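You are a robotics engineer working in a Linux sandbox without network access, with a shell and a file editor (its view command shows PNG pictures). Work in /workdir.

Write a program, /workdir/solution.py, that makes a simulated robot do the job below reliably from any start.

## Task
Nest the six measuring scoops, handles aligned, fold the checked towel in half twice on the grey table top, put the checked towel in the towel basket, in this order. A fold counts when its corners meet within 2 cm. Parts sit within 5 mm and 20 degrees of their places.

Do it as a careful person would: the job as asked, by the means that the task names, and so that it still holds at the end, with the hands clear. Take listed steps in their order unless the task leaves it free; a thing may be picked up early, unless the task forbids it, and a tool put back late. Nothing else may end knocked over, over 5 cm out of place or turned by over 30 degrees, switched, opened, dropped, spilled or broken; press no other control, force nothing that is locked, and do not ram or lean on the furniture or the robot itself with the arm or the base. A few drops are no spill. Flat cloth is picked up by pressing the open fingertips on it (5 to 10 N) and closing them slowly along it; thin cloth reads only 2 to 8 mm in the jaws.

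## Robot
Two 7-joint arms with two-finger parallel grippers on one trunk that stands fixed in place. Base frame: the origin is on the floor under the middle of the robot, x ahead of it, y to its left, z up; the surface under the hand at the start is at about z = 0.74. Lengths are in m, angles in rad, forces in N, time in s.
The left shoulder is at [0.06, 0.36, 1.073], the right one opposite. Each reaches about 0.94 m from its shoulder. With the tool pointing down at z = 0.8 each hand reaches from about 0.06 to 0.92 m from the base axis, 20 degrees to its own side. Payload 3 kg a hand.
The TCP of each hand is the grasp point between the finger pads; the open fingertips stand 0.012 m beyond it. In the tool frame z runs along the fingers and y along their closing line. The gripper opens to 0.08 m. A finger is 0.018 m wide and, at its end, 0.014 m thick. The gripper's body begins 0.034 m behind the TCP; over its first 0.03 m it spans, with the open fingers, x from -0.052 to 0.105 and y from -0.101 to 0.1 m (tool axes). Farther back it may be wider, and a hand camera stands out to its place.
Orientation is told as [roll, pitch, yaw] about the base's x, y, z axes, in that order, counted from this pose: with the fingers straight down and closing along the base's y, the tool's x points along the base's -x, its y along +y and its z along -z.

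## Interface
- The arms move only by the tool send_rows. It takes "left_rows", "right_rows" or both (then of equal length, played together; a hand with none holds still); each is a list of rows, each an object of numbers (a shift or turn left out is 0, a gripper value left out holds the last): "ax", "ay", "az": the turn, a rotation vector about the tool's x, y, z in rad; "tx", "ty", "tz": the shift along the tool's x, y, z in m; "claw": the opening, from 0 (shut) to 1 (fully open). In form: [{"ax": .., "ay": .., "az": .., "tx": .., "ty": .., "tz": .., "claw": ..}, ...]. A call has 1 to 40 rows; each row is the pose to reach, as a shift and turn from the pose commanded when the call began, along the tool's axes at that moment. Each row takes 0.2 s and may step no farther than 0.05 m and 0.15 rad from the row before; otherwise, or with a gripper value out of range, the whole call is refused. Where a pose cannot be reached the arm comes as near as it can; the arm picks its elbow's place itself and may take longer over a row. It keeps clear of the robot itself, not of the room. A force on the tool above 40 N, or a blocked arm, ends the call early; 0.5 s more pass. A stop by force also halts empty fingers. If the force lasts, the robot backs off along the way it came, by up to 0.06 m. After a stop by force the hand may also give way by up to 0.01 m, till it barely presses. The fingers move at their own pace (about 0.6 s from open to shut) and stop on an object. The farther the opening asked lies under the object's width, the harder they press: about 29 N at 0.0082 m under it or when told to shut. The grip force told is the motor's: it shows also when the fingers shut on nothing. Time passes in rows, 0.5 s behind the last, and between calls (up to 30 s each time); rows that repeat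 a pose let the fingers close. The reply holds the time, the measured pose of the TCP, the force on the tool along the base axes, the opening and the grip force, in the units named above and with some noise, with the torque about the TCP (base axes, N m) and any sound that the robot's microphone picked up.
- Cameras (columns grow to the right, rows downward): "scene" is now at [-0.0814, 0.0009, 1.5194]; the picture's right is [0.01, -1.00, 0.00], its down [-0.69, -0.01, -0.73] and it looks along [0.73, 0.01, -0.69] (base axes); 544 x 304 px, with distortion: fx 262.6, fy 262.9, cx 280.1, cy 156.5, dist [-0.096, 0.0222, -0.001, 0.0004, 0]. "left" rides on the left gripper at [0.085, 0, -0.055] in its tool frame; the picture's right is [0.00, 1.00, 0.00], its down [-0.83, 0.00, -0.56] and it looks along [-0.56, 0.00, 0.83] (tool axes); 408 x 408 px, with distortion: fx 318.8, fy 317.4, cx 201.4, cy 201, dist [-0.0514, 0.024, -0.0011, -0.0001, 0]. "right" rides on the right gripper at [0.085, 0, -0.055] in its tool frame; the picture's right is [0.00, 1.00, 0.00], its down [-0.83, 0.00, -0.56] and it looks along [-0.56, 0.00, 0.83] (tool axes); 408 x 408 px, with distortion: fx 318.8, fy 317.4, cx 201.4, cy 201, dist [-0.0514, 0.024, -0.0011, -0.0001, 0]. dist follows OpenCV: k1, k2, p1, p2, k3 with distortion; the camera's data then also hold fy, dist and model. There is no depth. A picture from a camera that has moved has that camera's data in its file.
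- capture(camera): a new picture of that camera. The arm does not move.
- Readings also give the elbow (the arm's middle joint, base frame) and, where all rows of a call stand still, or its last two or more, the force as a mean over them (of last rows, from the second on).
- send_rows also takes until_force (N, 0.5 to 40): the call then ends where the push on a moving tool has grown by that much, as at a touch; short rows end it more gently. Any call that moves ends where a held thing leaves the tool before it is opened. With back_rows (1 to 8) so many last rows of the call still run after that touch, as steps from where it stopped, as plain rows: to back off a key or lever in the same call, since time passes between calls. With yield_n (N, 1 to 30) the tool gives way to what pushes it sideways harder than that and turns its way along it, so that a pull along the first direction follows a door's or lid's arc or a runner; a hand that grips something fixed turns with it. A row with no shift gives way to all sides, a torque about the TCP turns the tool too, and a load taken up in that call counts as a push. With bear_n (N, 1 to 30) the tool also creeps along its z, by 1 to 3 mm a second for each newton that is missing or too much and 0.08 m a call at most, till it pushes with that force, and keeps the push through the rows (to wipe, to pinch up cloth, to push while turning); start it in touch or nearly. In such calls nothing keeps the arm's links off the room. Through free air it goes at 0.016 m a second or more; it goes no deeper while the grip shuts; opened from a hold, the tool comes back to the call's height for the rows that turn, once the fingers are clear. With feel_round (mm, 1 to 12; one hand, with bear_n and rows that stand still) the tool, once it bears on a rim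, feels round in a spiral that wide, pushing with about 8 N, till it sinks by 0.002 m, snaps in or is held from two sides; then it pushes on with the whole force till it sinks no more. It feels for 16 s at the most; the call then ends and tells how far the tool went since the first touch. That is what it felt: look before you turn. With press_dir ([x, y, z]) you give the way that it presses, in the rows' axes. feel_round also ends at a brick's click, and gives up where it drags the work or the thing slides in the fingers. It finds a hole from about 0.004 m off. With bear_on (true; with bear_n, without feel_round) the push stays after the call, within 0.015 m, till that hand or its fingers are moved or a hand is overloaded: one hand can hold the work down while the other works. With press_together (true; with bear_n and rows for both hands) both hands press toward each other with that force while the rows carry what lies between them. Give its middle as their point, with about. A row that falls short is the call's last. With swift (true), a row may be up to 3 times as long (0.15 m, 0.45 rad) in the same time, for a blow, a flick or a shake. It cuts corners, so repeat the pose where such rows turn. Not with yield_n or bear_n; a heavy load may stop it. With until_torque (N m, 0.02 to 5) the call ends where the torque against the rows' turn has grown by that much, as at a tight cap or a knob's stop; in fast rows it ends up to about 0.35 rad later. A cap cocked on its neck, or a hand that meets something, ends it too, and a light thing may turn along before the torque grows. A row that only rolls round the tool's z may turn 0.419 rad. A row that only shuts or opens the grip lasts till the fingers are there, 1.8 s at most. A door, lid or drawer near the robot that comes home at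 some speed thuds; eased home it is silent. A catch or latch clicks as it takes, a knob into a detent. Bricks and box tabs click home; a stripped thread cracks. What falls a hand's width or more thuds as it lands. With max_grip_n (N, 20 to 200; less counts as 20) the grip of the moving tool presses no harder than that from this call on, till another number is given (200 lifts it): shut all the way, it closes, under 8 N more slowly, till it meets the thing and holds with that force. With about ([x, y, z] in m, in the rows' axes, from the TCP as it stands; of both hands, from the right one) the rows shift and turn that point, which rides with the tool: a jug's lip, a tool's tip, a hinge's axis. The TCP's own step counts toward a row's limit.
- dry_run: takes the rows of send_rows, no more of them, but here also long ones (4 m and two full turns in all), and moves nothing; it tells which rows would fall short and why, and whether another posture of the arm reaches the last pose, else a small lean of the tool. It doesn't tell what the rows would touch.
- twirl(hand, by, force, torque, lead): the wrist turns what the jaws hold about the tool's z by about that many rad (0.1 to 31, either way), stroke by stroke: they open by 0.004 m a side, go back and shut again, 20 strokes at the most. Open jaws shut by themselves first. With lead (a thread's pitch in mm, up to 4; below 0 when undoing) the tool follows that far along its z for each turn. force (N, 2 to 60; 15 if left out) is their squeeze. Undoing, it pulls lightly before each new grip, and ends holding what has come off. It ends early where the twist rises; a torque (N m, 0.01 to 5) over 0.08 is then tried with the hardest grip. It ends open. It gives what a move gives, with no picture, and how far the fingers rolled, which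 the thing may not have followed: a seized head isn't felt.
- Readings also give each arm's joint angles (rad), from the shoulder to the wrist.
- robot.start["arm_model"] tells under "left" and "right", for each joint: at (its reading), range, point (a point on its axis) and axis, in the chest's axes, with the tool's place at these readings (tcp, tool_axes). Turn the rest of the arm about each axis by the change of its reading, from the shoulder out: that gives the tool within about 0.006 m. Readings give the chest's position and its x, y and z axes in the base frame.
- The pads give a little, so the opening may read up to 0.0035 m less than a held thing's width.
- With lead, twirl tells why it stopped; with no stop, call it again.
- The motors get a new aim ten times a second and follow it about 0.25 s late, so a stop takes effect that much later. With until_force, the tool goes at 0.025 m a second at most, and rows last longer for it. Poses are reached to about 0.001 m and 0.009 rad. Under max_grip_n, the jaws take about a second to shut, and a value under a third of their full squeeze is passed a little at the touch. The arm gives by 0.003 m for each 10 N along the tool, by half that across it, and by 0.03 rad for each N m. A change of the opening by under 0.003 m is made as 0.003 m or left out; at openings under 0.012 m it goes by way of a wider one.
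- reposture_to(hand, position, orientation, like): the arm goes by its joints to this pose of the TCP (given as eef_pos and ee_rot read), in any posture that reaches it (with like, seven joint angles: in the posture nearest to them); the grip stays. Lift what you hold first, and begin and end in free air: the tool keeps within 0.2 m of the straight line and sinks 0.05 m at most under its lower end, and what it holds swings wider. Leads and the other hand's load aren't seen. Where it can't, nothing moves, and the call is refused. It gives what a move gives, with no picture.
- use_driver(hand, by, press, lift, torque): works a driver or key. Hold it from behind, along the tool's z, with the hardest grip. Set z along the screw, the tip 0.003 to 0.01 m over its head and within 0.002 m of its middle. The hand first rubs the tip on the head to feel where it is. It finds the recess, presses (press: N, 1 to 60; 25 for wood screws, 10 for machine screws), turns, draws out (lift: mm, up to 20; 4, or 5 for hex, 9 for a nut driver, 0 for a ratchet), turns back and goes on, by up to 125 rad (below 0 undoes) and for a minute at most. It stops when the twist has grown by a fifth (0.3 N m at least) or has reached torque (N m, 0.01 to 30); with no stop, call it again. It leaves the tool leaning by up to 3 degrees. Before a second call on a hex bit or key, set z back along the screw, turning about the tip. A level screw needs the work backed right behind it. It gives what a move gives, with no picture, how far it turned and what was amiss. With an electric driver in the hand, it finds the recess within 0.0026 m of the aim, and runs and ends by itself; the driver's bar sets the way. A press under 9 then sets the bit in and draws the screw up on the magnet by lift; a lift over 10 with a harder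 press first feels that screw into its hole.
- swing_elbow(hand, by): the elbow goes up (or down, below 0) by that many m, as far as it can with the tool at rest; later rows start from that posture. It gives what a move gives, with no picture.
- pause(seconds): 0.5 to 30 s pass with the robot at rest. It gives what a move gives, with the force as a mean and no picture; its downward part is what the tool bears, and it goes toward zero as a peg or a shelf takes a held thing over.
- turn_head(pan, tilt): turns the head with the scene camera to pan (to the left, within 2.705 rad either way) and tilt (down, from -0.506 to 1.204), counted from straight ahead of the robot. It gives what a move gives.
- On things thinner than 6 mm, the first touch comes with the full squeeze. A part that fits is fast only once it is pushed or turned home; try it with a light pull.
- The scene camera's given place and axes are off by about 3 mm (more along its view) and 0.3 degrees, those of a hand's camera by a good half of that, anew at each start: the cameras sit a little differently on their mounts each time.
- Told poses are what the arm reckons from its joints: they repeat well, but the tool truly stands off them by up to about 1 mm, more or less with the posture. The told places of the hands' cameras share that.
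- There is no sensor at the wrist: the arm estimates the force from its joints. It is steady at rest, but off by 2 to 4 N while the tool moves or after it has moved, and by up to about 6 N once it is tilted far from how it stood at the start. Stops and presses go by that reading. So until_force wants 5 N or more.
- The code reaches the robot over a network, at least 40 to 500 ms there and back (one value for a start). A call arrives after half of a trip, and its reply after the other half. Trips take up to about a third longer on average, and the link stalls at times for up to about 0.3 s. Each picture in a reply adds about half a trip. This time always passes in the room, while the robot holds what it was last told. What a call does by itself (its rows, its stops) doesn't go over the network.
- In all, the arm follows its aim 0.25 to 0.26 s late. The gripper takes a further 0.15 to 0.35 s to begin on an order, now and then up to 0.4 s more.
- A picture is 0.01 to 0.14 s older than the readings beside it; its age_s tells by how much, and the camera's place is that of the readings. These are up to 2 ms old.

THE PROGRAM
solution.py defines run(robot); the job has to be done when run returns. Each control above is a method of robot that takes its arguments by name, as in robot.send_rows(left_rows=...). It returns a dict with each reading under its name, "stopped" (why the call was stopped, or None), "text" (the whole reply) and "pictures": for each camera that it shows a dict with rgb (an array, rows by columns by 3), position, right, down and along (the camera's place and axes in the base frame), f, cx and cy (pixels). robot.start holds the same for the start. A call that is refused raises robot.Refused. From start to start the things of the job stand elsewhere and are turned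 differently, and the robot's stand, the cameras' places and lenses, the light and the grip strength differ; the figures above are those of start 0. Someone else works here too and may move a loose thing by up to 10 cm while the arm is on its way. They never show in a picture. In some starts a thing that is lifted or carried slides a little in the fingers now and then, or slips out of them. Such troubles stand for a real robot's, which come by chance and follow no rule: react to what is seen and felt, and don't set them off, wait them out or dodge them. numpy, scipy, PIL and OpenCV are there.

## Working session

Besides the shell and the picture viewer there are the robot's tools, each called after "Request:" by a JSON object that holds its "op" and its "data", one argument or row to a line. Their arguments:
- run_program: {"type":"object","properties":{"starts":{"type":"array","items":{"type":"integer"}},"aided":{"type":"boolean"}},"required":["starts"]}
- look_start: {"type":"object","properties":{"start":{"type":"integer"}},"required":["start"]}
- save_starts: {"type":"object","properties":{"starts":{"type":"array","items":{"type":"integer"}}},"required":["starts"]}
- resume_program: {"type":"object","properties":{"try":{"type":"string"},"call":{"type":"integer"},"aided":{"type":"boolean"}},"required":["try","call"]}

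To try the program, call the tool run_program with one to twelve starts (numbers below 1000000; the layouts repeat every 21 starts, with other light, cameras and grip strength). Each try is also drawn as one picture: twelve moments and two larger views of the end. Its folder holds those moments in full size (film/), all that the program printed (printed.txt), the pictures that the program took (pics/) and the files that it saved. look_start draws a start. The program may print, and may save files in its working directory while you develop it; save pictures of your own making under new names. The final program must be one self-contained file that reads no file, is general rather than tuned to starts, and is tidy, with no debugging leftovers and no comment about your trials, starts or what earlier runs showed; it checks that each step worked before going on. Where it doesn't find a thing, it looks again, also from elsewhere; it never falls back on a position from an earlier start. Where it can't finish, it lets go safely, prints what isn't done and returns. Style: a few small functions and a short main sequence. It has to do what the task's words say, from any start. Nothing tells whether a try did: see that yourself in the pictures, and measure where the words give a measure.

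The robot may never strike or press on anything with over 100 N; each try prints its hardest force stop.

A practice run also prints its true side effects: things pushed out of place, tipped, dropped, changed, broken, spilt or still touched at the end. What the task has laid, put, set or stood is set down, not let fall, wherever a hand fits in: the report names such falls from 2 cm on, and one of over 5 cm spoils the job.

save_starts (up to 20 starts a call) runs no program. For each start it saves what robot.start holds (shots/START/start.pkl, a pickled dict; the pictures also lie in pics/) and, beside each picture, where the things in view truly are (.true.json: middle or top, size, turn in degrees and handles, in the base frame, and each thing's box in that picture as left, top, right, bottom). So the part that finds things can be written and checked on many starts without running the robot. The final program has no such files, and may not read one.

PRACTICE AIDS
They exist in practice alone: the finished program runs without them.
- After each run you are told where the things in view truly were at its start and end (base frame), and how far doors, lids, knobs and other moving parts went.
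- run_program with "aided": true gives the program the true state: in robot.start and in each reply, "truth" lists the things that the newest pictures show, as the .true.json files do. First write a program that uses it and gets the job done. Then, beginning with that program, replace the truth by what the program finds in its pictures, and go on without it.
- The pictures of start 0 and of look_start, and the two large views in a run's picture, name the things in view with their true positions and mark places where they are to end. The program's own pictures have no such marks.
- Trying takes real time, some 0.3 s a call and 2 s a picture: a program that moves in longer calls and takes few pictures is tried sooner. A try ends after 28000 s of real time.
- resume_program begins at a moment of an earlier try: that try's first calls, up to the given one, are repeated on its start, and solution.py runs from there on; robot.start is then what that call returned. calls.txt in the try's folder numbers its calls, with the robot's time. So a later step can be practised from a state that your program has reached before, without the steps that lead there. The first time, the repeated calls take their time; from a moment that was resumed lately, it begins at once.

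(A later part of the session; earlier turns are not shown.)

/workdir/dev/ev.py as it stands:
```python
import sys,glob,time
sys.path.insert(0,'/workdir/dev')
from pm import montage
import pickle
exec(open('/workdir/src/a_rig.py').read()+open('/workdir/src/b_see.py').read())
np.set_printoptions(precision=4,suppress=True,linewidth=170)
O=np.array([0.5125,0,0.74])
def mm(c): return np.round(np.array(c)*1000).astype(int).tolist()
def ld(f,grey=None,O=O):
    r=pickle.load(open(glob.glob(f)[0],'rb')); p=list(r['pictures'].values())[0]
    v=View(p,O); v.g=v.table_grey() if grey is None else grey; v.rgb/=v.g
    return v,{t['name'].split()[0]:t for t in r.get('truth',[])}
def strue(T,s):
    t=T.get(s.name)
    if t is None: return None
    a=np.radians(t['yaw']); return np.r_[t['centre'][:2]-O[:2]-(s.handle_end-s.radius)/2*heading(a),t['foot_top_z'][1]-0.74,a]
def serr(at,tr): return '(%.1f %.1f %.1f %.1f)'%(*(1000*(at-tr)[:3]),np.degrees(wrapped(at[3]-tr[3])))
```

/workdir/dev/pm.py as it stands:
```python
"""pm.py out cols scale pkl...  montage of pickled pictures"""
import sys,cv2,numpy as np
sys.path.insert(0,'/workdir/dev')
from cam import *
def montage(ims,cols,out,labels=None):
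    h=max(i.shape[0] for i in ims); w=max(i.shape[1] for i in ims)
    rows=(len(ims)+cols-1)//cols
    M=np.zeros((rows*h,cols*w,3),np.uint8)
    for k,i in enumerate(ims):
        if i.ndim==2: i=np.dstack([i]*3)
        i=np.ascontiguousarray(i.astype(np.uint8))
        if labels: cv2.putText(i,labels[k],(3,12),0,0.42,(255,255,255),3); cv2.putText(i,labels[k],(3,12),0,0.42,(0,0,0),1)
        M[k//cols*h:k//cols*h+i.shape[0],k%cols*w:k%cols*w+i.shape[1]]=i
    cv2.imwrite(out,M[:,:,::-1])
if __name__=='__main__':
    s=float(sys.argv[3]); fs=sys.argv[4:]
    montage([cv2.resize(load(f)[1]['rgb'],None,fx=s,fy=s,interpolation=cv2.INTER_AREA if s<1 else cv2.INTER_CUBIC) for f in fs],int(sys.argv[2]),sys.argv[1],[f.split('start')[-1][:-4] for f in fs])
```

```bash
cd /workdir; cat src/c_act.py
```

```text
# ---------------------------------------------------------------- looking round

def park_left(rig, y):
    here, parked = rig.pose("left"), pose((0.1, y), 0.24, 0.5)
    if distance(here, parked) > 0.03:
        rig.raise_elbow("left")
        rig.move({"left": [shifted(here, z=max(0.0, 0.18 - here[2])), parked]})


def survey(rig, x, y):
    """A picture straight down from high over a place, by the right hand."""
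    here = rig.pose("right")
    clear = shifted(here, z=max(0.0, 0.15 - here[2]))
    rig.move({"right": [clear, overhead((x, y), 0.5, np.pi, 0.59)]}, opening=FULL_OPENING)
    return rig.look("right")


def find_table(rig):
    """Put the frame's origin on the table's front edge."""
    rig.move({"left": [pose((0.5, 0.3), 0.3, 0.0)]})
    for x, y in ((0.62, -0.1), (0.55, -0.2), (0.7, -0.3)):
        edge = front_edge(survey(rig, x, y))
        if edge is not None:
            rig.origin[0] = edge
            return
    raise Trouble("the table's edge is not in sight")


def find_flat(rig, outline_in, y, ahead=0.0):
    """The corners of the towel or of the basket, looked for from over y and then from beside it."""
    for y in (y, y - 0.2, y + 0.2):
        for _ in range(3):
            y = np.clip(y, -0.65, 0.15)
            outline = outline_in(survey(rig, 0.11, y))
            if len(outline) * PIXEL ** 2 < 0.012:
                break
            if np.abs(outline[:, 1] - y).max() < 0.275:
                return corners_of(outline, ahead)
            y = outline[:, 1].mean()
    raise Trouble("it is not in sight")


# ---------------------------------------------------------------- the scoops

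def find_pile(rig, pile, seen, hover, held=()):
    """Measure a scoop, with those nested in it, from the pose that hover gives for its place."""
    scoop = pile[0]
    for lookout in (None, (0.3, 0.15), (0.3, 0.45), (0.15, 0.0)):
        if lookout:
            rig.move({"left": [pose((0.07, lookout[0]), 0.32, 0.0, left=lookout[1])]})
            view = rig.look("left")
            seen.update({other: scoop_guess(view, [other]) for other in SCOOPS if seen[other] is None})
            seen[scoop] = scoop_guess(view, pile)
        for _ in range(3):
            at = seen[scoop]
            if at is None:
                break
            rig.move({"left": [hover(at)]}, 0.03)
            rig.raise_elbow("left")
            view = rig.look("left")
            guess = at if held else scoop_guess(view, pile)
            found, match = (None, 0) if guess is None else scoop_fit(view, pile, guess, held)
            seen[scoop] = found if match > 0.5 else None
            if match > 0.5:
                found[2] = found[2] if found[2] > RIM_Z + 0.02 else RIM_Z
                if distance(found[:2], at[:2]) < 0.015:
                    return found, view
    raise Trouble(f"the {scoop.name} scoop is nowhere to be seen upright")


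def find_nest(rig, count, seen, yaw):
    return find_pile(rig, SCOOPS[:count], seen, lambda at: pose(at[:2], 0.15, yaw))


def calibrate(rig, seen):
    """Measure the largest scoop from opposite sides: half the gap is the error of the camera's place."""
    first, second = (find_nest(rig, 1, seen, yaw)[0] for yaw in (-np.pi / 2, np.pi / 2))
    error = (second - first)[:3] / 2
    if np.linalg.norm(error) < 0.007:
        rig.camera_error["left"] = error @ tool_axes(rig.pose("left"))


def in_nest(level, nest, aligned):
    return np.array([*nest[:2], RIM_Z + level * NEST_STEP, aligned])


def pinch(scoop, at, grip, above=0.0):
    """The pose that has a scoop's wall between the fingers. grip: its turn from the handle, and a side."""
    yaw = wrapped(at[3] + grip[0])
    outward = grip[1] * heading(yaw + np.pi / 2)
    wall = at[:2] + (scoop.radius - 0.0025) * outward
    return placing([0, 0, FINGERTIP], pose(wall, at[2] - 0.015 + above, yaw, *(-TAPER * outward)))


def room_at(point, seen):
    """How far a point lies from the nearest cup or handle."""
    gaps = []
    for scoop, at in seen.items():
        if at is not None:
            x, y = turned(point - at[:2], -at[3])
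            gaps += [np.hypot(x, y) - scoop.radius,
                     np.hypot(x - np.clip(x, 0, scoop.handle_end), y) - HANDLE_WIDTH / 2]
    return min(gaps)


def best_grip(scoop, at, aligned, seen):
    """The grip that leaves the outer finger room, and the wrist least turned before and after."""
    def cost(grip):
        before, after = wrapped(np.array([at[3], aligned]) + grip[0])
        finger = at[:2] + (scoop.radius + 0.0145) * grip[1] * heading(before + np.pi / 2)
        return ((before + 0.2) ** 4 + (after - 0.2) ** 4 + 100 * (max(abs(before), abs(after)) > 1.95)
                + finger[0] - 3000 * room_at(finger, seen))

    return min(((turn, side) for turn in np.arange(16) * np.pi / 8 for side in (1, -1)), key=cost)


def holds_wall(rig):
    return 0.002 < rig.width("left") < 0.008


def lower(rig, tool, height):
    """Go over a pose at that height and feel down to it. Tells whether nothing was in the way."""
    here = rig.pose("left")
    rig.move({"left": [shifted(place, z=height - place[2]) for place in (here, tool)]}, 0.02)
    rig.move({"left": [tool]}, 0.005, until_force=6)
    return rig.pose("left")[2] < tool[2] + 0.008


def insert(rig, level, grip, aligned, seen):
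    """Turn the held scoop, carry it over the nest, line it up by sight and lower it."""
    scoop = SCOOPS[level]

    def over(place):
        return pinch(scoop, in_nest(level, place, aligned), grip, 0.06)

    turn = over(seen[scoop])
    rig.move({"left": [shifted(rig.pose("left"), z=turn[2] - rig.pose("left")[2]), turn]}, 0.02)
    nest, view = find_pile(rig, SCOOPS[:level], seen, over, [scoop])
    goal = in_nest(level, nest, aligned)
    expected = goal + (shifted(rig.pose("left"), z=0.06) - over(nest))[:4]
    held, match = scoop_fit(view, [scoop], expected)
    expect(match > 0.45 and holds_wall(rig), "it has slipped")
    aim = goal + (expected - held) * [1, 1, 0, 0]
    expect(lower(rig, pinch(scoop, aim, grip, RELEASE_GAP), turn[2]), "it does not go in")
    seen[scoop] = goal


def add_scoop(rig, level, aligned, seen):
    """Pinch a scoop by its wall and put it into the nest; if it will not go in, put it back."""
    scoop = SCOOPS[level]
    at, _ = find_pile(rig, [scoop], seen, lambda at: pinch(scoop, at, best_grip(scoop, at, aligned, seen), 0.085))
    grip = best_grip(scoop, at, aligned, seen)
    try:
        rig.move({"left": [pinch(scoop, at, grip, above) for above in (0.085, 0.028)]})
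        expect(lower(rig, pinch(scoop, at, grip), rig.pose("left")[2]), "the fingers met something")
        rig.stay(["left"], [0.0], max_grip_n=30)
        expect(holds_wall(rig), "it is not in the jaws")
        insert(rig, level, grip, aligned, seen)
    except Trouble:
        if holds_wall(rig):
            lower(rig, pinch(scoop, at, grip), 0.135)
        raise
    finally:
        rig.stay(["left"], [0.014], max_grip_n=200)
        rig.rise(["left"], 0.04)
        rig.stay(["left"], [PINCH_OPENING])


def is_nested(rig, level, aligned, seen):
    nest, view = find_nest(rig, level + 1, seen, rig.pose("left")[3])
    goal = in_nest(level, nest, aligned)
    at, match = scoop_fit(view, [SCOOPS[level]], goal, wall=NEST_STEP)
    return match > 0.55 and np.all(np.abs(at - goal)[:3] < [0.01, 0.01, 0.015])


def align_handles(rig, aligned, seen):
    """Where the handles fan out, squeeze them together between the fingers."""
    for _ in range(3):
        nest, view = find_nest(rig, len(SCOOPS), seen, wrapped(aligned, -1))
        aligned, width = handle_fan(view, nest, aligned)
        if width < 0.62:
            return
        around = pose(nest[:2] + 0.064 * heading(aligned), RIM_Z + FINGERTIP - 0.006, wrapped(aligned, -1))
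        rig.stay(["left"], [min(0.06 * width + 0.015, FULL_OPENING)])
        if lower(rig, around, 0.095):
            rig.stay(["left"], [0.0], max_grip_n=20)
            rig.stay(["left"], [0.03], max_grip_n=200)
        rig.rise(["left"], 0.05)
    raise Trouble("could not align the handles")


def nest_scoops(rig):
    seen = dict.fromkeys(SCOOPS)
    rig.move({"right": [pose((0.0, -0.3), 0.3, np.pi)]})
    rig.stay(["left"], [PINCH_OPENING])
    calibrate(rig, seen)
    aligned = find_nest(rig, 1, seen, 0.0)[0][3]
    for level in range(1, len(SCOOPS)):
        persist(rig, f"nest the {SCOOPS[level].name} scoop", add_scoop, is_nested, level, aligned, seen)
    align_handles(rig, aligned, seen)


# ---------------------------------------------------------------- the towel

class Towel:
    """Where the towel's corners lie, and the y of the lane beside the basket in which it is folded."""

    def __init__(self, rig):
        park_left(rig, 0.3)
        self.rig, self.corners = rig, find_flat(rig, towel_in, -0.05)
        middle = self.corners[:, 1].mean()
        basket = find_flat(rig, basket_in, middle - 0.38)
        self.lane = np.clip(basket[:, 1].max() + 0.267, middle - 0.035, middle + 0.035)

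    def find(self):
        park_left(self.rig, self.lane + 0.38)
        self.corners = find_flat(self.rig, towel_in, self.corners[:, 1].mean(), own_heading(self.corners))
        return self.corners

    def has_size(self, folds):
        """Whether it had, when last seen, the size that so many folds leave."""
        sides = np.sort(distance(self.corners, np.roll(self.corners, 1, axis=0)))
        return np.all(np.abs(sides - np.repeat(TOWEL_SIDES[folds], 2)) < 0.025)


def own_heading(corners):
    return azimuth(corners[2] + corners[3] - corners[0] - corners[1])


def slide(rig, corners, goal):
    """Press on the towel and slide it to goal: a wide one with both hands, a long one by its front."""
    turn = wrapped(own_heading(goal) - own_heading(corners))
    opening, yaw = FULL_OPENING, np.pi - max(turn, 0.0)
    if distance(corners[0], corners[1]) > 0.3:
        opening, yaw = 0.04, own_heading(corners)
        presses = {"left": ([0.69, 0.07, 0.02, 0.22], yaw + 1.3), "right": ([0.07, 0.69, 0.22, 0.02], yaw - 1.3)}
    elif distance(corners[1], corners[2]) > 0.3 and abs(turn) < 0.2:
        presses = {"right": ([0.41, 0.41, 0.09, 0.09], yaw)}
    else:
        presses = {"right": ([0.25] * 4, yaw)}
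    starts = {hand: pose(share @ corners, 0.023, yaw) for hand, (share, yaw) in presses.items()}
    rig.move({hand: [shifted(start, z=0.1), start] for hand, start in starts.items()}, opening=opening)
    rig.stay(presses, [opening] * 6, bear_n=7)
    rig.move({hand: [pose(share @ goal, rig.pose(hand)[2], yaw + turn)]
              for hand, (share, yaw) in presses.items()}, 0.008, bear_n=7)
    rig.rise(presses, 0.06)


def bring_to_edge(rig, towel, aim, target, slack):
    """Slide the towel until aim tells of a point at target and a turn of 0. slack: in x and in turn."""
    for _ in range(6):
        anchor, turn = aim(towel.corners)
        if np.all(np.abs([*(anchor - target), turn]) < [slack[0], 0.02, slack[1]]):
            return towel.corners
        start = towel.corners
        towel.corners = turned(start - anchor, -turn) + target + [0.04 * (abs(turn) > 0.5), 0]
        slide(rig, start, towel.corners)
        towel.find()
    raise Trouble("it will not lie at the table's edge")


def see_corner(rig, hand, near, outward, beyond=-np.inf):
    """A corner of the towel from close by, leaving out what lies before x = beyond."""
    points = grid(near - 0.01 * np.array(outward), 0.065, 0.002)
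    cloth = cloth_points(rig.look(hand), points[points[:, 0, 0] > beyond])
    found = corner(cloth, np.diag(outward)) if len(cloth) > 300 else None
    return found if found is not None and distance(found, near) < 0.05 else None


def holds_cloth(rig, hand):
    return 0.0009 < rig.width(hand) < 0.012


def check_cloth(rig, hands):
    for hand in hands:
        expect(holds_cloth(rig, hand), f"it is not in the {hand} hand")


def grip_flap(rig, flaps):
    """Take what sticks out over the table's edge by its faces: one finger rises under it."""
    def finger_at(flap, x, z, opening=FULL_OPENING):
        return placing([0, np.sign(flap[3]) * opening / 2, FINGERTIP], pose((x, flap[1]), z, *flap[3:]))

    def paths(flap):
        low = max(0.007 - FULL_OPENING * np.sin(flap[4]), -0.03)
        under, edge = max(flap[0] + 0.005, -0.012), -0.004 - 0.008 * abs(np.cos(flap[3]))
        behind = flap[0] - 0.011
        arc = ((0.1, 0.22), (0.23, 0.43), (0.39, 0.62), (0.57, 0.78), (0.78, 0.91), (1.0, 1.0))
        return ([finger_at(flap, behind, 0.03)],
                [finger_at(flap, behind, low), finger_at(flap, under, low)],
                [finger_at(flap, under + a * (edge - under), low + b * (0.004 - low)) for a, b in arc],
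                [finger_at(flap, edge, 0.004, max(opening + 0.005, 0.012)) for opening in closing])

    closing = [*np.arange(0.075, 0.014, -0.005), 0.0, 0.0, 0.0, 0.0]
    approach, dive, rise, shut = (dict(zip(flaps, stage)) for stage in zip(*map(paths, flaps.values())))
    rig.move(approach, opening=FULL_OPENING)
    rig.move(dive, 0.015)
    rig.play(rise, [FULL_OPENING] * 6)
    rig.play(shut, closing)
    check_cloth(rig, flaps)
    rig.rise(flaps, 0.025)


def take_near_edge(rig, corners, flaps, watched):
    """Look at the near corners and grip the flaps. Gives how far they lay to the left."""
    rig.move({hand: [pose((0.008, flap[1]), 0.13, flap[3], 0.0, flap[5])] for hand, flap in flaps.items()},
             opening=FULL_OPENING)
    found = [see_corner(rig, hand, corners[k], (-1, SIDE[hand])) for hand, k in watched.items()]
    expect(all(place is not None for place in found), "it has been moved")
    off = np.mean(found - corners[list(watched.values())], axis=0)
    expect(np.linalg.norm(off) < 0.015, "it has been moved")
    grip_flap(rig, {hand: shifted(flap, y=off[1]) for hand, flap in flaps.items()})
    return off[1]


def fingertips(flaps, x, aside, z, lean=0.0):
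    """The poses that hold the flaps taut, with the fingertips at x (one for both, or each its own)."""
    return {hand: placing([0, 0, FINGERTIP], pose((own_x, flap[1] + aside + SIDE[hand] * 0.0015),
                                                  z, flap[3], lean, flap[5]))
            for (hand, flap), own_x in zip(flaps.items(), np.broadcast_to(x, 2))}


def carry(rig, flaps, step, *stops):
    rig.move({hand: [fingertips(flaps, *stop)[hand] for stop in stops] for hand in flaps}, step)
    check_cloth(rig, flaps)


def withdraw(rig, hands):
    rig.rise(hands, 0.05)
    rig.move({hand: [shifted(rig.pose(hand), -0.06 * (rig.pose(hand)[0] > 0.1), SIDE[hand] * 0.03, 0.09)]
              for hand in hands})


def fold_over(rig, towel, flaps, watched, fold):
    """Lay the near edge on the far one. watched names the near corner that a hand's camera follows."""
    corners = towel.corners
    off = take_near_edge(rig, corners, flaps, watched)
    far = {hand: np.array([fold.far_x, corners[3 - k, 1] + off]) for hand, k in watched.items()}

    def landing():
        xs, ys = np.transpose(list(far.values()))
        return xs - fold.fall, ys.mean() - corners[list(watched.values()), 1].mean() + fold.skew

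    x, aside = landing()
    radius = distance(corners[1], corners[2]) / 2 - 0.032
    carry(rig, flaps, 0.02, (fold.draw_x, off, fold.draw_z))
    carry(rig, flaps, 0.015, *((x - back * radius, aside, up * radius) for back, up in FOLD_ARC),
          (x - 0.05, aside, 0.47 * radius))
    for hand, place in far.items():
        found = see_corner(rig, hand, place, (1, SIDE[hand]), x.min() - 0.03)
        far[hand] = place if found is None else found
    x, aside = landing()
    carry(rig, flaps, 0.008, (x - 0.045, aside, 0.45 * radius), (x - 0.018, aside, LAY_Z + 0.11 * radius, LAY_LEAN),
          (x, aside, LAY_Z, LAY_LEAN))
    openings = np.arange(0.012, 0.05, 0.006)
    rig.play({hand: [fingertips(flaps, x + opening / 2, aside, LAY_Z, LAY_LEAN)[hand] for opening in openings]
              for hand in flaps}, openings)
    towel.corners = np.roll(corners, -1, axis=0)
    withdraw(rig, flaps)


def fold_first(rig, towel):
    def aim(corners):
        return corners[:2].mean(axis=0), azimuth(corners[0] - corners[1]) - np.pi / 2

    expect(distance(*towel.corners[1:3]) > 0.25 < distance(*towel.corners[:2]), "it does not lie open")
    corners = bring_to_edge(rig, towel, aim, (-0.013, towel.lane), (0.003, 0.012))
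    flaps = {"left": pose(corners[0] - [0, 0.015], 0, 1.5, 0.36),
             "right": pose(corners[1] + [0, 0.015], 0, -1.5, 0.36)}
    fold_over(rig, towel, flaps, {"left": 0, "right": 1}, FIRST_FOLD)


def fold_second(rig, towel):
    def aim(corners):
        return corners[:2].mean(axis=0), azimuth(corners[2] - corners[1])

    expect(distance(*towel.corners[1:3]) > 0.35, "it no longer lies as a strip")
    middle = np.clip(0.0, towel.lane - 0.08, towel.lane + 0.06)
    corners = bring_to_edge(rig, towel, aim, (-0.016, middle), (0.004, 0.05))
    flaps = {"left": pose((corners[0, 0], corners[1, 1] + 0.137), 0, -np.pi / 2, 0.36, -0.15),
             "right": pose(corners[1] + [0, 0.017], 0, np.pi / 2, 0.36, 0.15)}
    fold_over(rig, towel, flaps, {"right": 1}, SECOND_FOLD)


def is_folded_once(rig, towel):
    towel.find()
    return towel.has_size(1)


def is_folded_twice(rig, towel):
    towel.find()
    return towel.has_size(2)


def lay_in_basket(rig, towel):
    """Lift the folded towel by its four corners and lay it along the basket's diagonal."""
    slant = -0.4

    def aim(corners):
        return corners[1], wrapped(azimuth(corners[3] - corners[1]) - slant)

    expect(towel.has_size(2) and towel.corners[:, 1].mean() > towel.lane - 0.2, "it has left the top")
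    corners = bring_to_edge(rig, towel, aim, (-0.032, towel.lane + 0.06), (0.006, 0.1))
    basket = find_flat(rig, basket_in, towel.lane - 0.39)
    rig.move({"right": [pose((0.008, corners[1, 1]), 0.2, np.pi / 2 + slant)]})
    grip_flap(rig, {"right": pose(corners[1] - [0, 0.013], 0, np.pi / 2 + slant, *(0.9 * heading(slant)))})
    length = distance(corners[1], corners[3]) - 0.028
    rig.move({"right": [pose(corners[1] + 0.06 * heading(slant), length + 0.07, np.pi / 2 + slant)]}, 0.02)
    check_cloth(rig, ["right"])
    angle = own_heading(basket) - 0.645
    end, along = basket.mean(axis=0) - 0.085 * heading(angle), heading(angle)

    def at(back, z, lean=0.2 * along):
        return pose(end + back * along, z, np.pi / 2 + angle, *lean)

    rig.move({"right": [at(length - 0.02, length + 0.07, (0.2, 0))]}, 0.02)
    rig.stay(["right"], [None] * 4)
    check_cloth(rig, ["right"])
    rig.move({"right": [at(length - 0.02, length, (0.2, 0)), at(0.42 * length + 0.02, 0.62 * length),
                        at(0.02, 0.074), at(0.0, 0.03)]}, 0.015)
    rig.move({"right": [at(-0.015, 0.03)]}, 0.003, opening=0.044)
    towel.corners = basket
    rig.move({"right": [at(-0.015, 0.08)]}, 0.008)


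def is_in_basket(rig, towel):
    basket = np.float32(find_flat(rig, basket_in, towel.lane - 0.39))
    return all(cv2.pointPolygonTest(basket, place.tolist(), False) > 0 for place in towel.find())


def put_towel_away(rig):
    towel = Towel(rig)
    persist(rig, "fold the towel once", fold_first, is_folded_once, towel)
    persist(rig, "fold the towel again", fold_second, is_folded_twice, towel)
    persist(rig, "lay the towel in its basket", lay_in_basket, is_in_basket, towel)


# ---------------------------------------------------------------- the job

def let_go(rig):
    """Lower what the shut hands still hold onto the top, open them and lift them clear."""
    shut = {hand: rig.pose(hand) for hand in HANDS if rig.width(hand) < 0.012}
    if not shut:
        return
    try:
        if any(holds_cloth(rig, hand) and tool[2] > 0.04 for hand, tool in shut.items()):
            rig.move({hand: [pose((max(tool[0], 0.08), tool[1]), z, tool[3], 0.0, tool[5]) for z in (tool[2], 0.065)]
                      for hand, tool in shut.items()}, 0.02)
    finally:
        rig.stay(shut, [0.05])
    withdraw(rig, shut)


def persist(rig, task, attempt, has_worked, *arguments):
    """Attempt a task until it is seen to have worked."""
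    for _ in range(4):
        try:
            attempt(rig, *arguments)
        except Trouble as trouble:
            print(f"Trying to {task}: {trouble}.")
            let_go(rig)
        if has_worked(rig, *arguments):
            return
    raise Trouble(f"could not {task}")


def succeeds(rig, task, step):
    try:
        step(rig)
        return True
    except Trouble as trouble:
        print(f"Not done: {task} ({trouble}).")
        return False


def run(robot):
    rig = Rig(robot)
    if succeeds(rig, "the whole job", find_table):
        succeeds(rig, "nesting the scoops", nest_scoops)
        succeeds(rig, "folding the towel and putting it in its basket", put_towel_away)
```

```bash
cd /workdir; cat dev/wrap.py; cat dev/mk.sh; cat dev/mock.py; cat dev/e26.py; ls; ls runs 2>/dev/null | tail -5
```

```text
# ======== development wrapper ========
import builtins, pickle, inspect, traceback
np.set_printoptions(precision=4, suppress=True, linewidth=200)
def log(*a):
    with open('log.txt','a') as f: builtins.print(*a,file=f)
def print(*a): log('PRINT',*a); builtins.print(*a)
def mm(c): return np.round(np.array(c)*1000).astype(int).tolist()
class Spy:
    def __init__(s,robot):
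        s.r=robot; s.start=robot.start; s.Refused=robot.Refused; s.n=0; s.k=0; s.truth={}; s.note(robot.start); s.t=0
    def note(s,r):
        for t in r.get('truth',[]) or []:
            if 'centre' in t: s.truth[t['name'].split()[0]]=t
    def where(s):
        return '>'.join(f.function for f in inspect.stack(0)[::-1] if f.function not in ('run','_run','where','call','move','command','play','stay','rise','look','w','persist','succeeds','put_towel_away','find','__init__','<listcomp>','<dictcomp>') and f.filename==__file__)
    def __getattr__(s,name):
        def call(**kw):
            r=getattr(s.r,name)(**kw); s.k+=1; wh=s.where()
            if name=='capture':
                s.n+=1; s.note(r); r2=dict(r); r2['origin']=RIG[0].origin.copy(); r2['grey']=dict(RIG[0].grey); r2['where']=wh
                with open('v%02d_%s_%s.pkl'%(s.n,kw['camera'][0],wh.split('>')[-1]),'wb') as f: pickle.dump(r2,f)
            else:
                s.t=r['clock']
                with open('arm.txt','a') as f: builtins.print(s.k,'%.1f'%r['clock'],wh,*[np.round(r[h+k],3 if k in('_eef_pos',) else 4 if 'width' in k else 2).tolist() for h in HANDS for k in ('_eef_pos','_ee_rot','_grip_width','_force','_elbow')],file=f)
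                if r.get('stopped'): log('  STOP',s.k,wh,r['stopped'][:90])
                odd=[l for l in r['text'].splitlines() if any(w in l for w in ('reach','other arm','thud','sound'))]
                if odd and name!='swing_elbow': log('  NOTE',s.k,wh,' | '.join(odd)[:260])
            return r
        return call
RIG=[]
def traced(name,show):
    f=globals()[name]
    def w(*a,**k):
        out=f(*a,**k)
        try: show(out,*a,**k)
        except Exception: log(traceback.format_exc())
        return out
    w.__name__=name; globals()[name]=w
def T(name): return RIG[0].robot.truth.get(name)
def tcorn():
    t=T('checked'); return None if t is None or 'own_corners' not in t else np.array(t['own_corners'])-RIG[0].origin*[0,0,1]-[0.5125,0,0]
def show_fit(out,view,pile,guess,*a,**k):
    scoop=pile[0]; t=T(scoop.name); at,q=out; caller=[f.function for f in inspect.stack(0)[2:] if f.function[0]!='<' and f.function!='find_pile'][0]; e=''
    if t:
        a=np.radians(t['yaw']); tr=np.r_[np.array(t['centre'][:2])-RIG[0].origin[:2]-(scoop.handle_end-scoop.radius)/2*heading(a),t['foot_top_z'][1]-0.74,a]
        e='err %s %.0f tilt %s'%(mm((at-tr)[:3]),np.degrees(wrapped(at[3]-tr[3])),t['tilt'])
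    log('    fit',RIG[0].robot.n,caller,scoop.name,mm(at[:3]),'%.0f q%.2f'%(np.degrees(at[3]),q),e)
def show_flat(out,rig,outline_in,*a):
    c=tcorn(); e=''
    if c is not None and outline_in is towel_in: e='true %s top %s'%(mm(c),T('checked')['top_z'])
    log('  flat',rig.robot.n,'t=%.0f'%rig.robot.t,outline_in.__name__,mm(out),mm(distance(out,np.roll(out,1,0))),e)
def show_corner(out,rig,hand,near,*a):
    c=tcorn(); log('  corner',rig.robot.n,hand,out if out is None else mm(out),'expected',mm(near),'' if c is None else mm(c))
def show_step(name):
    return lambda out,rig,*a,**k: log('DONE',name,'call',rig.robot.k,'t=%.0f'%rig.robot.t,out if out is not None else '', 'w',rig.width('left'),rig.width('right'))
def struth(rig,s):
    t=T(s.name); a=np.radians(t['yaw']); return np.r_[np.array(t['centre'][:2])-rig.origin[:2]-(s.handle_end-s.radius)/2*heading(a),t['foot_top_z'][1]-0.74,a]
def show_nested(out,rig,level,*a):
    if T('teal'): log('  NESTED',out,level,[(*mm((struth(rig,s)-struth(rig,SCOOPS[0]))[:3]),int(T(s.name)['yaw']-T('teal')['yaw'])) for s in SCOOPS[1:level+1] if T(s.name)])
    else: log('  NESTED',out,level)
traced('is_nested',show_nested)
traced('handle_fan',lambda o,*a: (log('  fan',np.round(o,2)),show_nested('fan',RIG[0],5)))
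traced('scoop_fit',show_fit); traced('find_flat',show_flat); traced('see_corner',show_corner)
traced('calibrate',lambda o,rig,*a: log('calib',rig.camera_error['left']*1000))
traced('find_table',lambda o,rig: log('edge',rig.origin[0]))
for _n in ('nest_scoops','fold_first','fold_second','lay_in_basket','grip_flap','towel_lane'):
    if _n in globals(): traced(_n,show_step(_n))
traced('check_cloth',lambda o,rig,hands: log('  widths',[rig.width(h) for h in hands]))
_init=Rig.__init__
def _i(s,robot): _init(s,robot); RIG[:]=[s]
Rig.__init__=_i
_run=run
def run(robot):
    _run(Spy(robot))
#!/bin/bash
# mk.sh [extra files]: builds the development solution.py
cd /workdir; cat src/a_rig.py src/b_see.py src/c_act.py "$@" dev/wrap.py > solution.py; python3 -m py_compile solution.py && python3 -m pyflakes solution.py 2>/dev/null
"""Kinematic stand-in with scripted vision: catches crashes and row limits in src/."""
import pickle,glob,sys,os,numpy as np
from scipy.spatial.transform import Rotation as Rot
DOWN=np.diag([-1.,1,-1])
class Refused(Exception): pass
class Mock:
    Refused=Refused
    def __init__(s):
        s.start=pickle.load(open('/workdir/shots/7/start.pkl','rb')); s.r=dict(s.start); s.n=0
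    def send_rows(s,**kw):
        r=dict(s.r); r['stopped']=None; r['pictures']={}; r['text']=''
        for h in ('left','right'):
            rows=kw.get(h+'_rows')
            if not rows: continue
            n=len(rows); assert 1<=n<=40,n
            p0=np.array(r[h+'_eef_pos']); R0=Rot.from_euler('xyz',r[h+'_ee_rot']).as_matrix()@DOWN; p,R=p0,R0
            for w in rows:
                assert all(type(v) is float for v in w.values()),w
                q=p0+R0@[w.get(k,0) for k in('tx','ty','tz')]; Q=R0@Rot.from_rotvec([w.get(k,0) for k in('ax','ay','az')]).as_matrix()
                assert np.linalg.norm(q-p)<=0.05 and Rot.from_matrix(R.T@Q).magnitude()<=0.15,('step',s.n,np.linalg.norm(q-p),Rot.from_matrix(R.T@Q).magnitude())
                p,R=q,Q
                if 'claw' in w: assert 0<=w['claw']<=1; r[h+'_grip_width']=max(0.08*w['claw'],0.0035 if 'max_grip_n' in kw else 0.002)
            r[h+'_eef_pos']=p.tolist(); r[h+'_ee_rot']=Rot.from_matrix(R@DOWN).as_euler('xyz').tolist()
        r['clock']+=0.2*n+0.7; s.r=r; s.n+=1; return r
    def swing_elbow(s,hand,by): s.n+=1; s.r=dict(s.r,stopped=None,text=""); return s.r
    def capture(s,camera): return dict(stopped=None,text='',pictures={camera:s.start['pictures'][camera]})
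os.makedirs('/tmp/mock',exist_ok=True); os.chdir('/tmp/mock'); os.system('rm -f /tmp/mock/*')
src=open('/workdir/solution.py').read()
FAKE='''
W={s:np.array(p) for s,p in zip(SCOOPS,[(0.11,0.36,RIM_Z,1.57),(0.22,0.36,RIM_Z,1.57),(0.32,0.35,RIM_Z,1.57),(0.27,0.48,RIM_Z,-1.57),(0.16,0.49,RIM_Z,-1.57),(0.08,0.5,RIM_Z,-1.57)])}
S={'c':np.array([[.012,.261],[.054,-.16],[.369,-.139],[.327,.282]])}
def front_edge(v): return 0.5125
def scoop_guess(v,p): return W[p[0]].copy()
FAN=[0.3,0.7]
_li=lay_in_basket
def lay_in_basket(*a): _li(*a); S['c']=np.array([[.1,-.26],[.1,-.42],[.31,-.42],[.31,-.26]])
def handle_fan(v,n,a): return a,FAN.pop()
def scoop_fit(v,p,g,*a,**k): return np.array(g),0.8
def fill(c): a=np.linspace(0,1,300)[:,None,None]; b=a.swapaxes(0,1); return (c[0]*(1-a)*(1-b)+c[1]*a*(1-b)+c[2]*a*b+c[3]*(1-a)*b).reshape(-1,2)
def towel_in(v): return fill(S['c'])
def basket_in(v): return fill(np.array([[.07,-.215],[.07,-.465],[.35,-.465],[.35,-.215]]))
def see_corner(rig,hand,near,*a,**k): return np.array(near)
_sl=slide
def slide(rig,c,g,*a,**k): _sl(rig,c,g,*a,**k); S['c']=g
_fo=fold_over
def fold_over(rig,t,*a,**k):
    c=t.corners; _fo(rig,t,*a,**k); d=distance(c[1],c[2])/2; S['c']=np.array([[.2-d,c[0,1]],[.2-d,c[1,1]],[.2,c[1,1]],[.2,c[0,1]]])
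'''
k='# ======== development wrapper'
src=src.replace(k,FAKE+k) if k in src else src+FAKE
open('/tmp/mock/s.py','w').write(src)
import runpy
m=Mock(); runpy.run_path('/tmp/mock/s.py')['run'](m); print('ok',m.n,'calls',m.r['clock'],'s')
"""scoop end errors: cup centre and box middle, relative to teal and to host"""
exec(open('/workdir/dev/ev.py').read())
A=[]
for run in sys.argv[1:]:
  for d in sorted(glob.glob('/workdir/runs/%s_*'%run)):
    L=[l for l in open(d+'/log.txt') if 'NESTED fan' in l]
    if not L: continue
    v=np.array(eval(L[-1].split('5 ',1)[1]),float)
    off=np.array([(s.handle_end-s.radius)/2*1000 for s in SCOOPS[1:]])
    a=np.radians(v[:,3]); mid=v[:,:2]+np.c_[-np.sin(a),np.cos(a)-1]*off[:,None]
    print(d[-11:],'cup',np.hypot(*v[:,:2].T).round(1),'mid',np.hypot(*mid.T).round(1),'yaw',v[:,3]); A.append(np.c_[v[:,:2],mid,v[:,3]])
A=np.array(A); print(A.mean(0).round(1)); print(A.std(0).round(1))
__pycache__
dev
pics
runs
shots
solution.py
src
start0
039_start44
039_start47
039_start49
039_start52
040_start44
```

```bash
cd /workdir; python3 dev/e26.py 038 039 2>&1 | tail -45; cat dev/ev.py; ls runs | grep 039; cat dev/x3.py
```

```text
038_start12 cup [1.  0.  1.4 1.  2.2] mid [1.  0.9 3.5 3.5 2.7] yaw [ 0.  2. -5. -5. -5.]
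038_start13 cup [1.4 1.  2.2 1.  2.2] mid [1.4 1.1 2.5 4.5 2.3] yaw [ 0.  1. -1. 11.  4.]
038_start14 cup [1.  3.  1.4 0.  1. ] mid [1.  3.9 1.4 3.5 3.3] yaw [ 0. -2.  0.  7. -6.]
038_start15 cup [1.  0.  1.4 1.4 0. ] mid [1.  0.  1.4 2.2 2.1] yaw [0. 0. 0. 6. 4.]
038_start16 cup [3.2 0.  2.2 0.  1. ] mid [3.2 0.4 2.2 0.5 1. ] yaw [0. 1. 0. 1. 0.]
038_start17 cup [1.  0.  3.2 1.4 2. ] mid [1.  0.4 3.2 1.8 2.6] yaw [ 0.  1.  0. -1. -3.]
038_start18 cup [2.  2.2 1.4 1.4 1.4] mid [2.  2.1 1.8 1.4 3.2] yaw [ 1.  1. -1.  0.  4.]
038_start19 cup [2.2 0.  1.4 0.  1. ] mid [2.4 0.9 1.1 3.5 0.5] yaw [-1.  2.  1.  7.  1.]
/038_start6 cup [1.  1.  1.4 1.4 1.4] mid [1.  1.  1.4 1.8 2. ] yaw [ 0.  0.  0.  1. -5.]
/038_start9 cup [1.  1.  1.  1.4 1. ] mid [1.3 0.1 0.5 2.7 4.7] yaw [-2. -2.  1.  3.  7.]
039_start20 cup [1.4 1.  1.  2.2 4.1] mid [2.1 1.4 1.  3.2 5.7] yaw [-2.  1.  0.  2.  3.]
039_start23 cup [1.  1.  2.8 1.  1.4] mid [0.6 1.4 2.8 1.1 1. ] yaw [1. 2. 0. 1. 2.]
039_start24 cup [1.  1.  1.  1.4 2.2] mid [1.1 1.9 3.4 2.2 2.7] yaw [ 1.  2. -5. -2.  5.]
039_start26 cup [2.2 0.  1.  2.2 1. ] mid [2.2 0.4 1.  5.1 1. ] yaw [0. 1. 0. 6. 0.]
039_start29 cup [1.4 1.4 1.4 1.  3. ] mid [1.4 1.8 1.4 1.8 3. ] yaw [0. 1. 0. 3. 0.]
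039_start32 cup [1.  1.4 1.4 1.4 1. ] mid [1.4 1.4 1.4 5.5 2.3] yaw [-1.  0.  0.  9.  4.]
039_start35 cup [2.  1.4 0.  1.  0. ] mid [2.2 2.1 0.5 4.  0. ] yaw [-2.  2.  1.  8.  0.]
039_start41 cup [1.4 1.  1.  2.2 3. ] mid [2.8 1.4 1.1 2.3 4.1] yaw [4. 1. 1. 4. 5.]
039_start44 cup [1.  1.  1.  1.4 2. ] mid [1.  1.1 0.1 1.4 2.3] yaw [ 0.  1. -2.  0. -2.]
039_start47 cup [2.  2.8 1.4 0.  1. ] mid [2.  2.8 1.1 1.5 1.1] yaw [ 1.  0.  1.  3. -1.]
039_start49 cup [2.  1.  0.  1.  2.2] mid [0.3 1.9 0.5 1.5 2.1] yaw [4. 2. 1. 1. 1.]
039_start52 cup [1.  0.  1.4 1.  2. ] mid [0.2 0.9 1.1 1.4 3.4] yaw [ 2.  2. -1.  2.  5.]
[[ 0.4  0.8  0.3  0.8  0.3]
 [-0.1  0.2 -0.5  0.2  0.9]
 [ 0.6 -0.5  0.8 -0.6 -0.4]
 [-0.2 -0.2 -1.7 -0.3  3. ]
 [-0.2 -1.1 -0.7 -1.2  1. ]]
[[0.8 1.  1.  1.  1.5]
 [1.  0.8 1.3 0.8 1.1]
 [0.7 1.1 1.1 1.1 1.6]
 [0.9 0.9 2.2 0.8 3.8]
 [1.1 1.1 2.1 1.1 3.6]]
import sys,glob,time
sys.path.insert(0,'/workdir/dev')
from pm import montage
import pickle
exec(open('/workdir/src/a_rig.py').read()+open('/workdir/src/b_see.py').read())
np.set_printoptions(precision=4,suppress=True,linewidth=170)
O=np.array([0.5125,0,0.74])
def mm(c): return np.round(np.array(c)*1000).astype(int).tolist()
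def ld(f,grey=None,O=O):
    r=pickle.load(open(glob.glob(f)[0],'rb')); p=list(r['pictures'].values())[0]
    v=View(p,O); v.g=v.table_grey() if grey is None else grey; v.rgb/=v.g
    return v,{t['name'].split()[0]:t for t in r.get('truth',[])}
def strue(T,s):
    t=T.get(s.name)
    if t is None: return None
    a=np.radians(t['yaw']); return np.r_[t['centre'][:2]-O[:2]-(s.handle_end-s.radius)/2*heading(a),t['foot_top_z'][1]-0.74,a]
def serr(at,tr): return '(%.1f %.1f %.1f %.1f)'%(*(1000*(at-tr)[:3]),np.degrees(wrapped(at[3]-tr[3])))
039_start20
039_start23
039_start24
039_start26
039_start29
039_start32
039_start35
039_start41
039_start44
039_start47
039_start49
039_start52

def run(robot):
    rig = Rig(robot); rig.origin[0] = 0.5125
    try:
        nest_scoops(rig)
    except Trouble as e:
        print('not done', e)
    park_left(rig, 0.3)
    coda(rig)
```

```bash
cd /workdir; d=runs/039_start47; sed -n 1,70p $d/log.txt; cat $d/printed.txt | tail -40
```

```text
edge 0.5158000000000001
    fit 3 find_nest teal [110, 262, 51] 90 q0.77 err [1, 0, -3] 0 tilt 0
    fit 4 find_nest teal [107, 264, 52] 90 q0.79 err [-2, 1, -2] 0 tilt 0
calib [-0.8347  1.5864 -0.0073]
    fit 5 find_nest teal [109, 263, 51] 90 q0.87 err [0, 0, -3] 0 tilt 0
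    fit 6 add_scoop orange [218, 257, 52] 91 q0.86 err [-1, 0, -2] 1 tilt 0
    fit 7 insert teal [109, 263, 51] 90 q0.88 err [0, 1, -3] 0 tilt 0
    fit 7 insert orange [109, 262, 115] 91 q0.76 err [-1, 1, -3] -0 tilt 0
    fit 8 find_nest teal [109, 262, 49] 86 q0.84 err [0, 0, -5] -4 tilt 0
    fit 8 is_nested orange [107, 263, 57] 90 q0.92 err [-3, -1, -1] -1 tilt 0
  NESTED True 1 [(0, 2, 4, 1)]
    fit 9 add_scoop yellow [318, 251, 52] 90 q0.90 err [-1, 0, -2] 0 tilt 0
    fit 10 insert teal [109, 263, 51] 85 q0.86 err [0, 1, -3] -5 tilt 0
    fit 10 insert yellow [109, 263, 117] 93 q0.74 err [0, 1, -3] 1 tilt 1
    fit 11 find_nest teal [109, 263, 50] 86 q0.84 err [0, 0, -4] -4 tilt 0
    fit 11 is_nested yellow [108, 266, 64] 90 q0.84 err [-4, 0, 2] -1 tilt 0
  NESTED True 2 [(0, 2, 4, 1), (2, 3, 8, 1)]
    fit 12 add_scoop purple [269, 384, 50] -90 q0.70 err [0, -1, -3] -0 tilt 0
    fit 13 insert teal [108, 263, 51] 85 q0.76 err [-1, 1, -3] -5 tilt 0
    fit 13 insert purple [107, 263, 118] 89 q0.84 err [-2, 2, -4] -0 tilt 1
    fit 14 find_nest teal [109, 263, 51] 93 q0.77 err [-1, 0, -3] 3 tilt 0
    fit 14 is_nested purple [110, 264, 62] 91 q0.94 err [0, 1, -3] -0 tilt 0
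  NESTED True 3 [(0, 2, 4, 1), (2, 2, 8, 0), (1, 1, 11, 1)]
    fit 15 add_scoop red [161, 391, 52] -90 q0.84 err [-1, 1, -1] -0 tilt 0
PRINT Trying to nest the red scoop: it is not in the jaws.
    fit 16 find_nest teal [109, 263, 48] 90 q0.61 err [0, 0, -6] 0 tilt 0
    fit 16 is_nested red [110, 261, 81] 90 q0.00 err [-79, -81, 28] 178 tilt 0
  NESTED False 4 [(0, 2, 4, 1), (2, 2, 8, 0), (1, 1, 11, 1), (79, 80, -1, -178)]
    fit 17 add_scoop red [188, 343, 52] 109 q0.76 err [0, 1, -1] -163 tilt 0
    fit 18 add_scoop red [187, 342, 53] -88 q0.93 err [-1, -1, 0] -0 tilt 0
    fit 19 insert teal [108, 263, 51] 92 q0.76 err [-1, 1, -3] 2 tilt 0
    fit 19 insert red [109, 263, 123] 93 q0.82 err [-1, 1, -2] 0 tilt 0
    fit 20 find_nest teal [109, 263, 51] 94 q0.76 err [-1, 1, -3] 4 tilt 0
    fit 20 is_nested red [109, 259, 71] 93 q0.90 err [0, -3, 2] 0 tilt 0
  NESTED True 4 [(0, 2, 4, 1), (2, 2, 8, 0), (1, 1, 11, 1), (0, 0, 15, 3)]
    fit 21 add_scoop blue [73, 403, 50] -90 q0.84 err [0, 0, -3] -0 tilt 0
    fit 22 insert teal [108, 263, 51] 96 q0.75 err [-1, 0, -3] 6 tilt 0
    fit 22 insert blue [109, 265, 129] 88 q0.83 err [-1, 2, -3] -1 tilt 0
    fit 23 find_nest teal [109, 263, 51] 92 q0.76 err [0, 0, -3] 2 tilt 0
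    fit 23 is_nested blue [109, 261, 70] 89 q0.95 err [-1, 0, -3] 0 tilt 0
  NESTED True 5 [(0, 2, 4, 1), (2, 2, 8, 0), (1, 1, 11, 1), (0, 0, 15, 3), (0, -1, 19, -1)]
    fit 24 find_nest teal [109, 263, 51] 92 q0.76 err [0, 0, -3] 2 tilt 0
  fan [1.59 0.35]
  NESTED fan 5 [(0, 2, 4, 1), (2, 2, 8, 0), (1, 1, 11, 1), (0, 0, 15, 3), (0, -1, 19, -1)]
DONE nest_scoops call 130 t=190  w 0.02 0.0799
  flat 25 t=196 towel_in [[105, 156], [104, -265], [418, -278], [424, 144]] [319, 421, 314, 422] true [[106, 157, 1], [102, -266, 1], [418, -279, 1], [421, 145, 2]] top 0.743
  flat 26 t=199 basket_in [[73, -316], [74, -562], [348, -562], [349, -316]] [276, 246, 274, 246] 
  flat 27 t=226 towel_in [[-5, 163], [-12, -258], [300, -277], [315, 144]] [321, 421, 312, 421] true [[-3, 163, 1], [-15, -259, -2], [300, -278, 1], [312, 145, 2]] top 0.744
  flat 28 t=250 towel_in [[-12, 161], [-12, -259], [300, -274], [308, 148]] [320, 420, 312, 422] true [[-10, 162, 0], [-15, -260, -2], [300, -275, 1], [306, 149, 2]] top 0.744
  corner 29 left [-14, 158] expected [-12, 161] [[-10, 162, 0], [-15, -260, -2], [300, -275, 1], [306, 149, 2]]
  corner 30 right [-16, -256] expected [-12, -259] [[-10, 162, 0], [-15, -260, -2], [300, -275, 1], [306, 149, 2]]
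  widths [0.0019, 0.0019]
DONE grip_flap call 160 t=268  w 0.0019 0.0019
  widths [0.0019, 0.0019]
  widths [0.0019, 0.0019]
  corner 31 left [193, 138] expected [193, 148] [[114, 150, 74], [115, -266, 83], [205, -282, 1], [196, 142, 2]]
  corner 32 right [201, -278] expected [193, -274] [[114, 150, 73], [115, -266, 83], [205, -282, 1], [196, 142, 2]]
  widths [0.0019, 0.0019]
DONE fold_first call 168 t=281  w 0.0477 0.0477
  flat 33 t=294 towel_in [[58, -290], [212, -285], [195, 145], [41, 127]] [417, 154, 431, 154] true [[196, 144, 2], [213, -274, 3], [212, -287, 1], [194, 136, 1]] top 0.757
  flat 34 t=308 towel_in [[24, 76], [26, -79], [425, -66], [424, 85]] [400, 155, 399, 151] true [[458, -70, 2], [42, -81, 3], [29, -81, 1], [450, -68, 1]] top 0.757
  flat 35 t=318 towel_in [[-14, 74], [-15, -81], [417, -77], [404, 78]] [418, 155, 432, 155] true [[419, -79, 2], [0, -83, 3], [-13, -82, 0], [411, -77, 1]] top 0.757
  corner 36 right [-18, -85] expected [-15, -81] [[419, -79, 2], [0, -83, 3], [-13, -82, 0], [411, -77, 1]]
  widths [0.0026, 0.0026]
DONE grip_flap call 191 t=334  w 0.0026 0.0026
  widths [0.0026, 0.0026]
  widths [0.0026, 0.0026]
  corner 37 right [204, -83] expected [206, -81] [[211, -81, 2], [131, -81, 98], [131, -78, 107], [202, -80, 1]]
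  widths [0.0026, 0.0026]
DONE fold_second call 198 t=351  w 0.0477 0.0485
Trying to nest the red scoop: it is not in the jaws.
```

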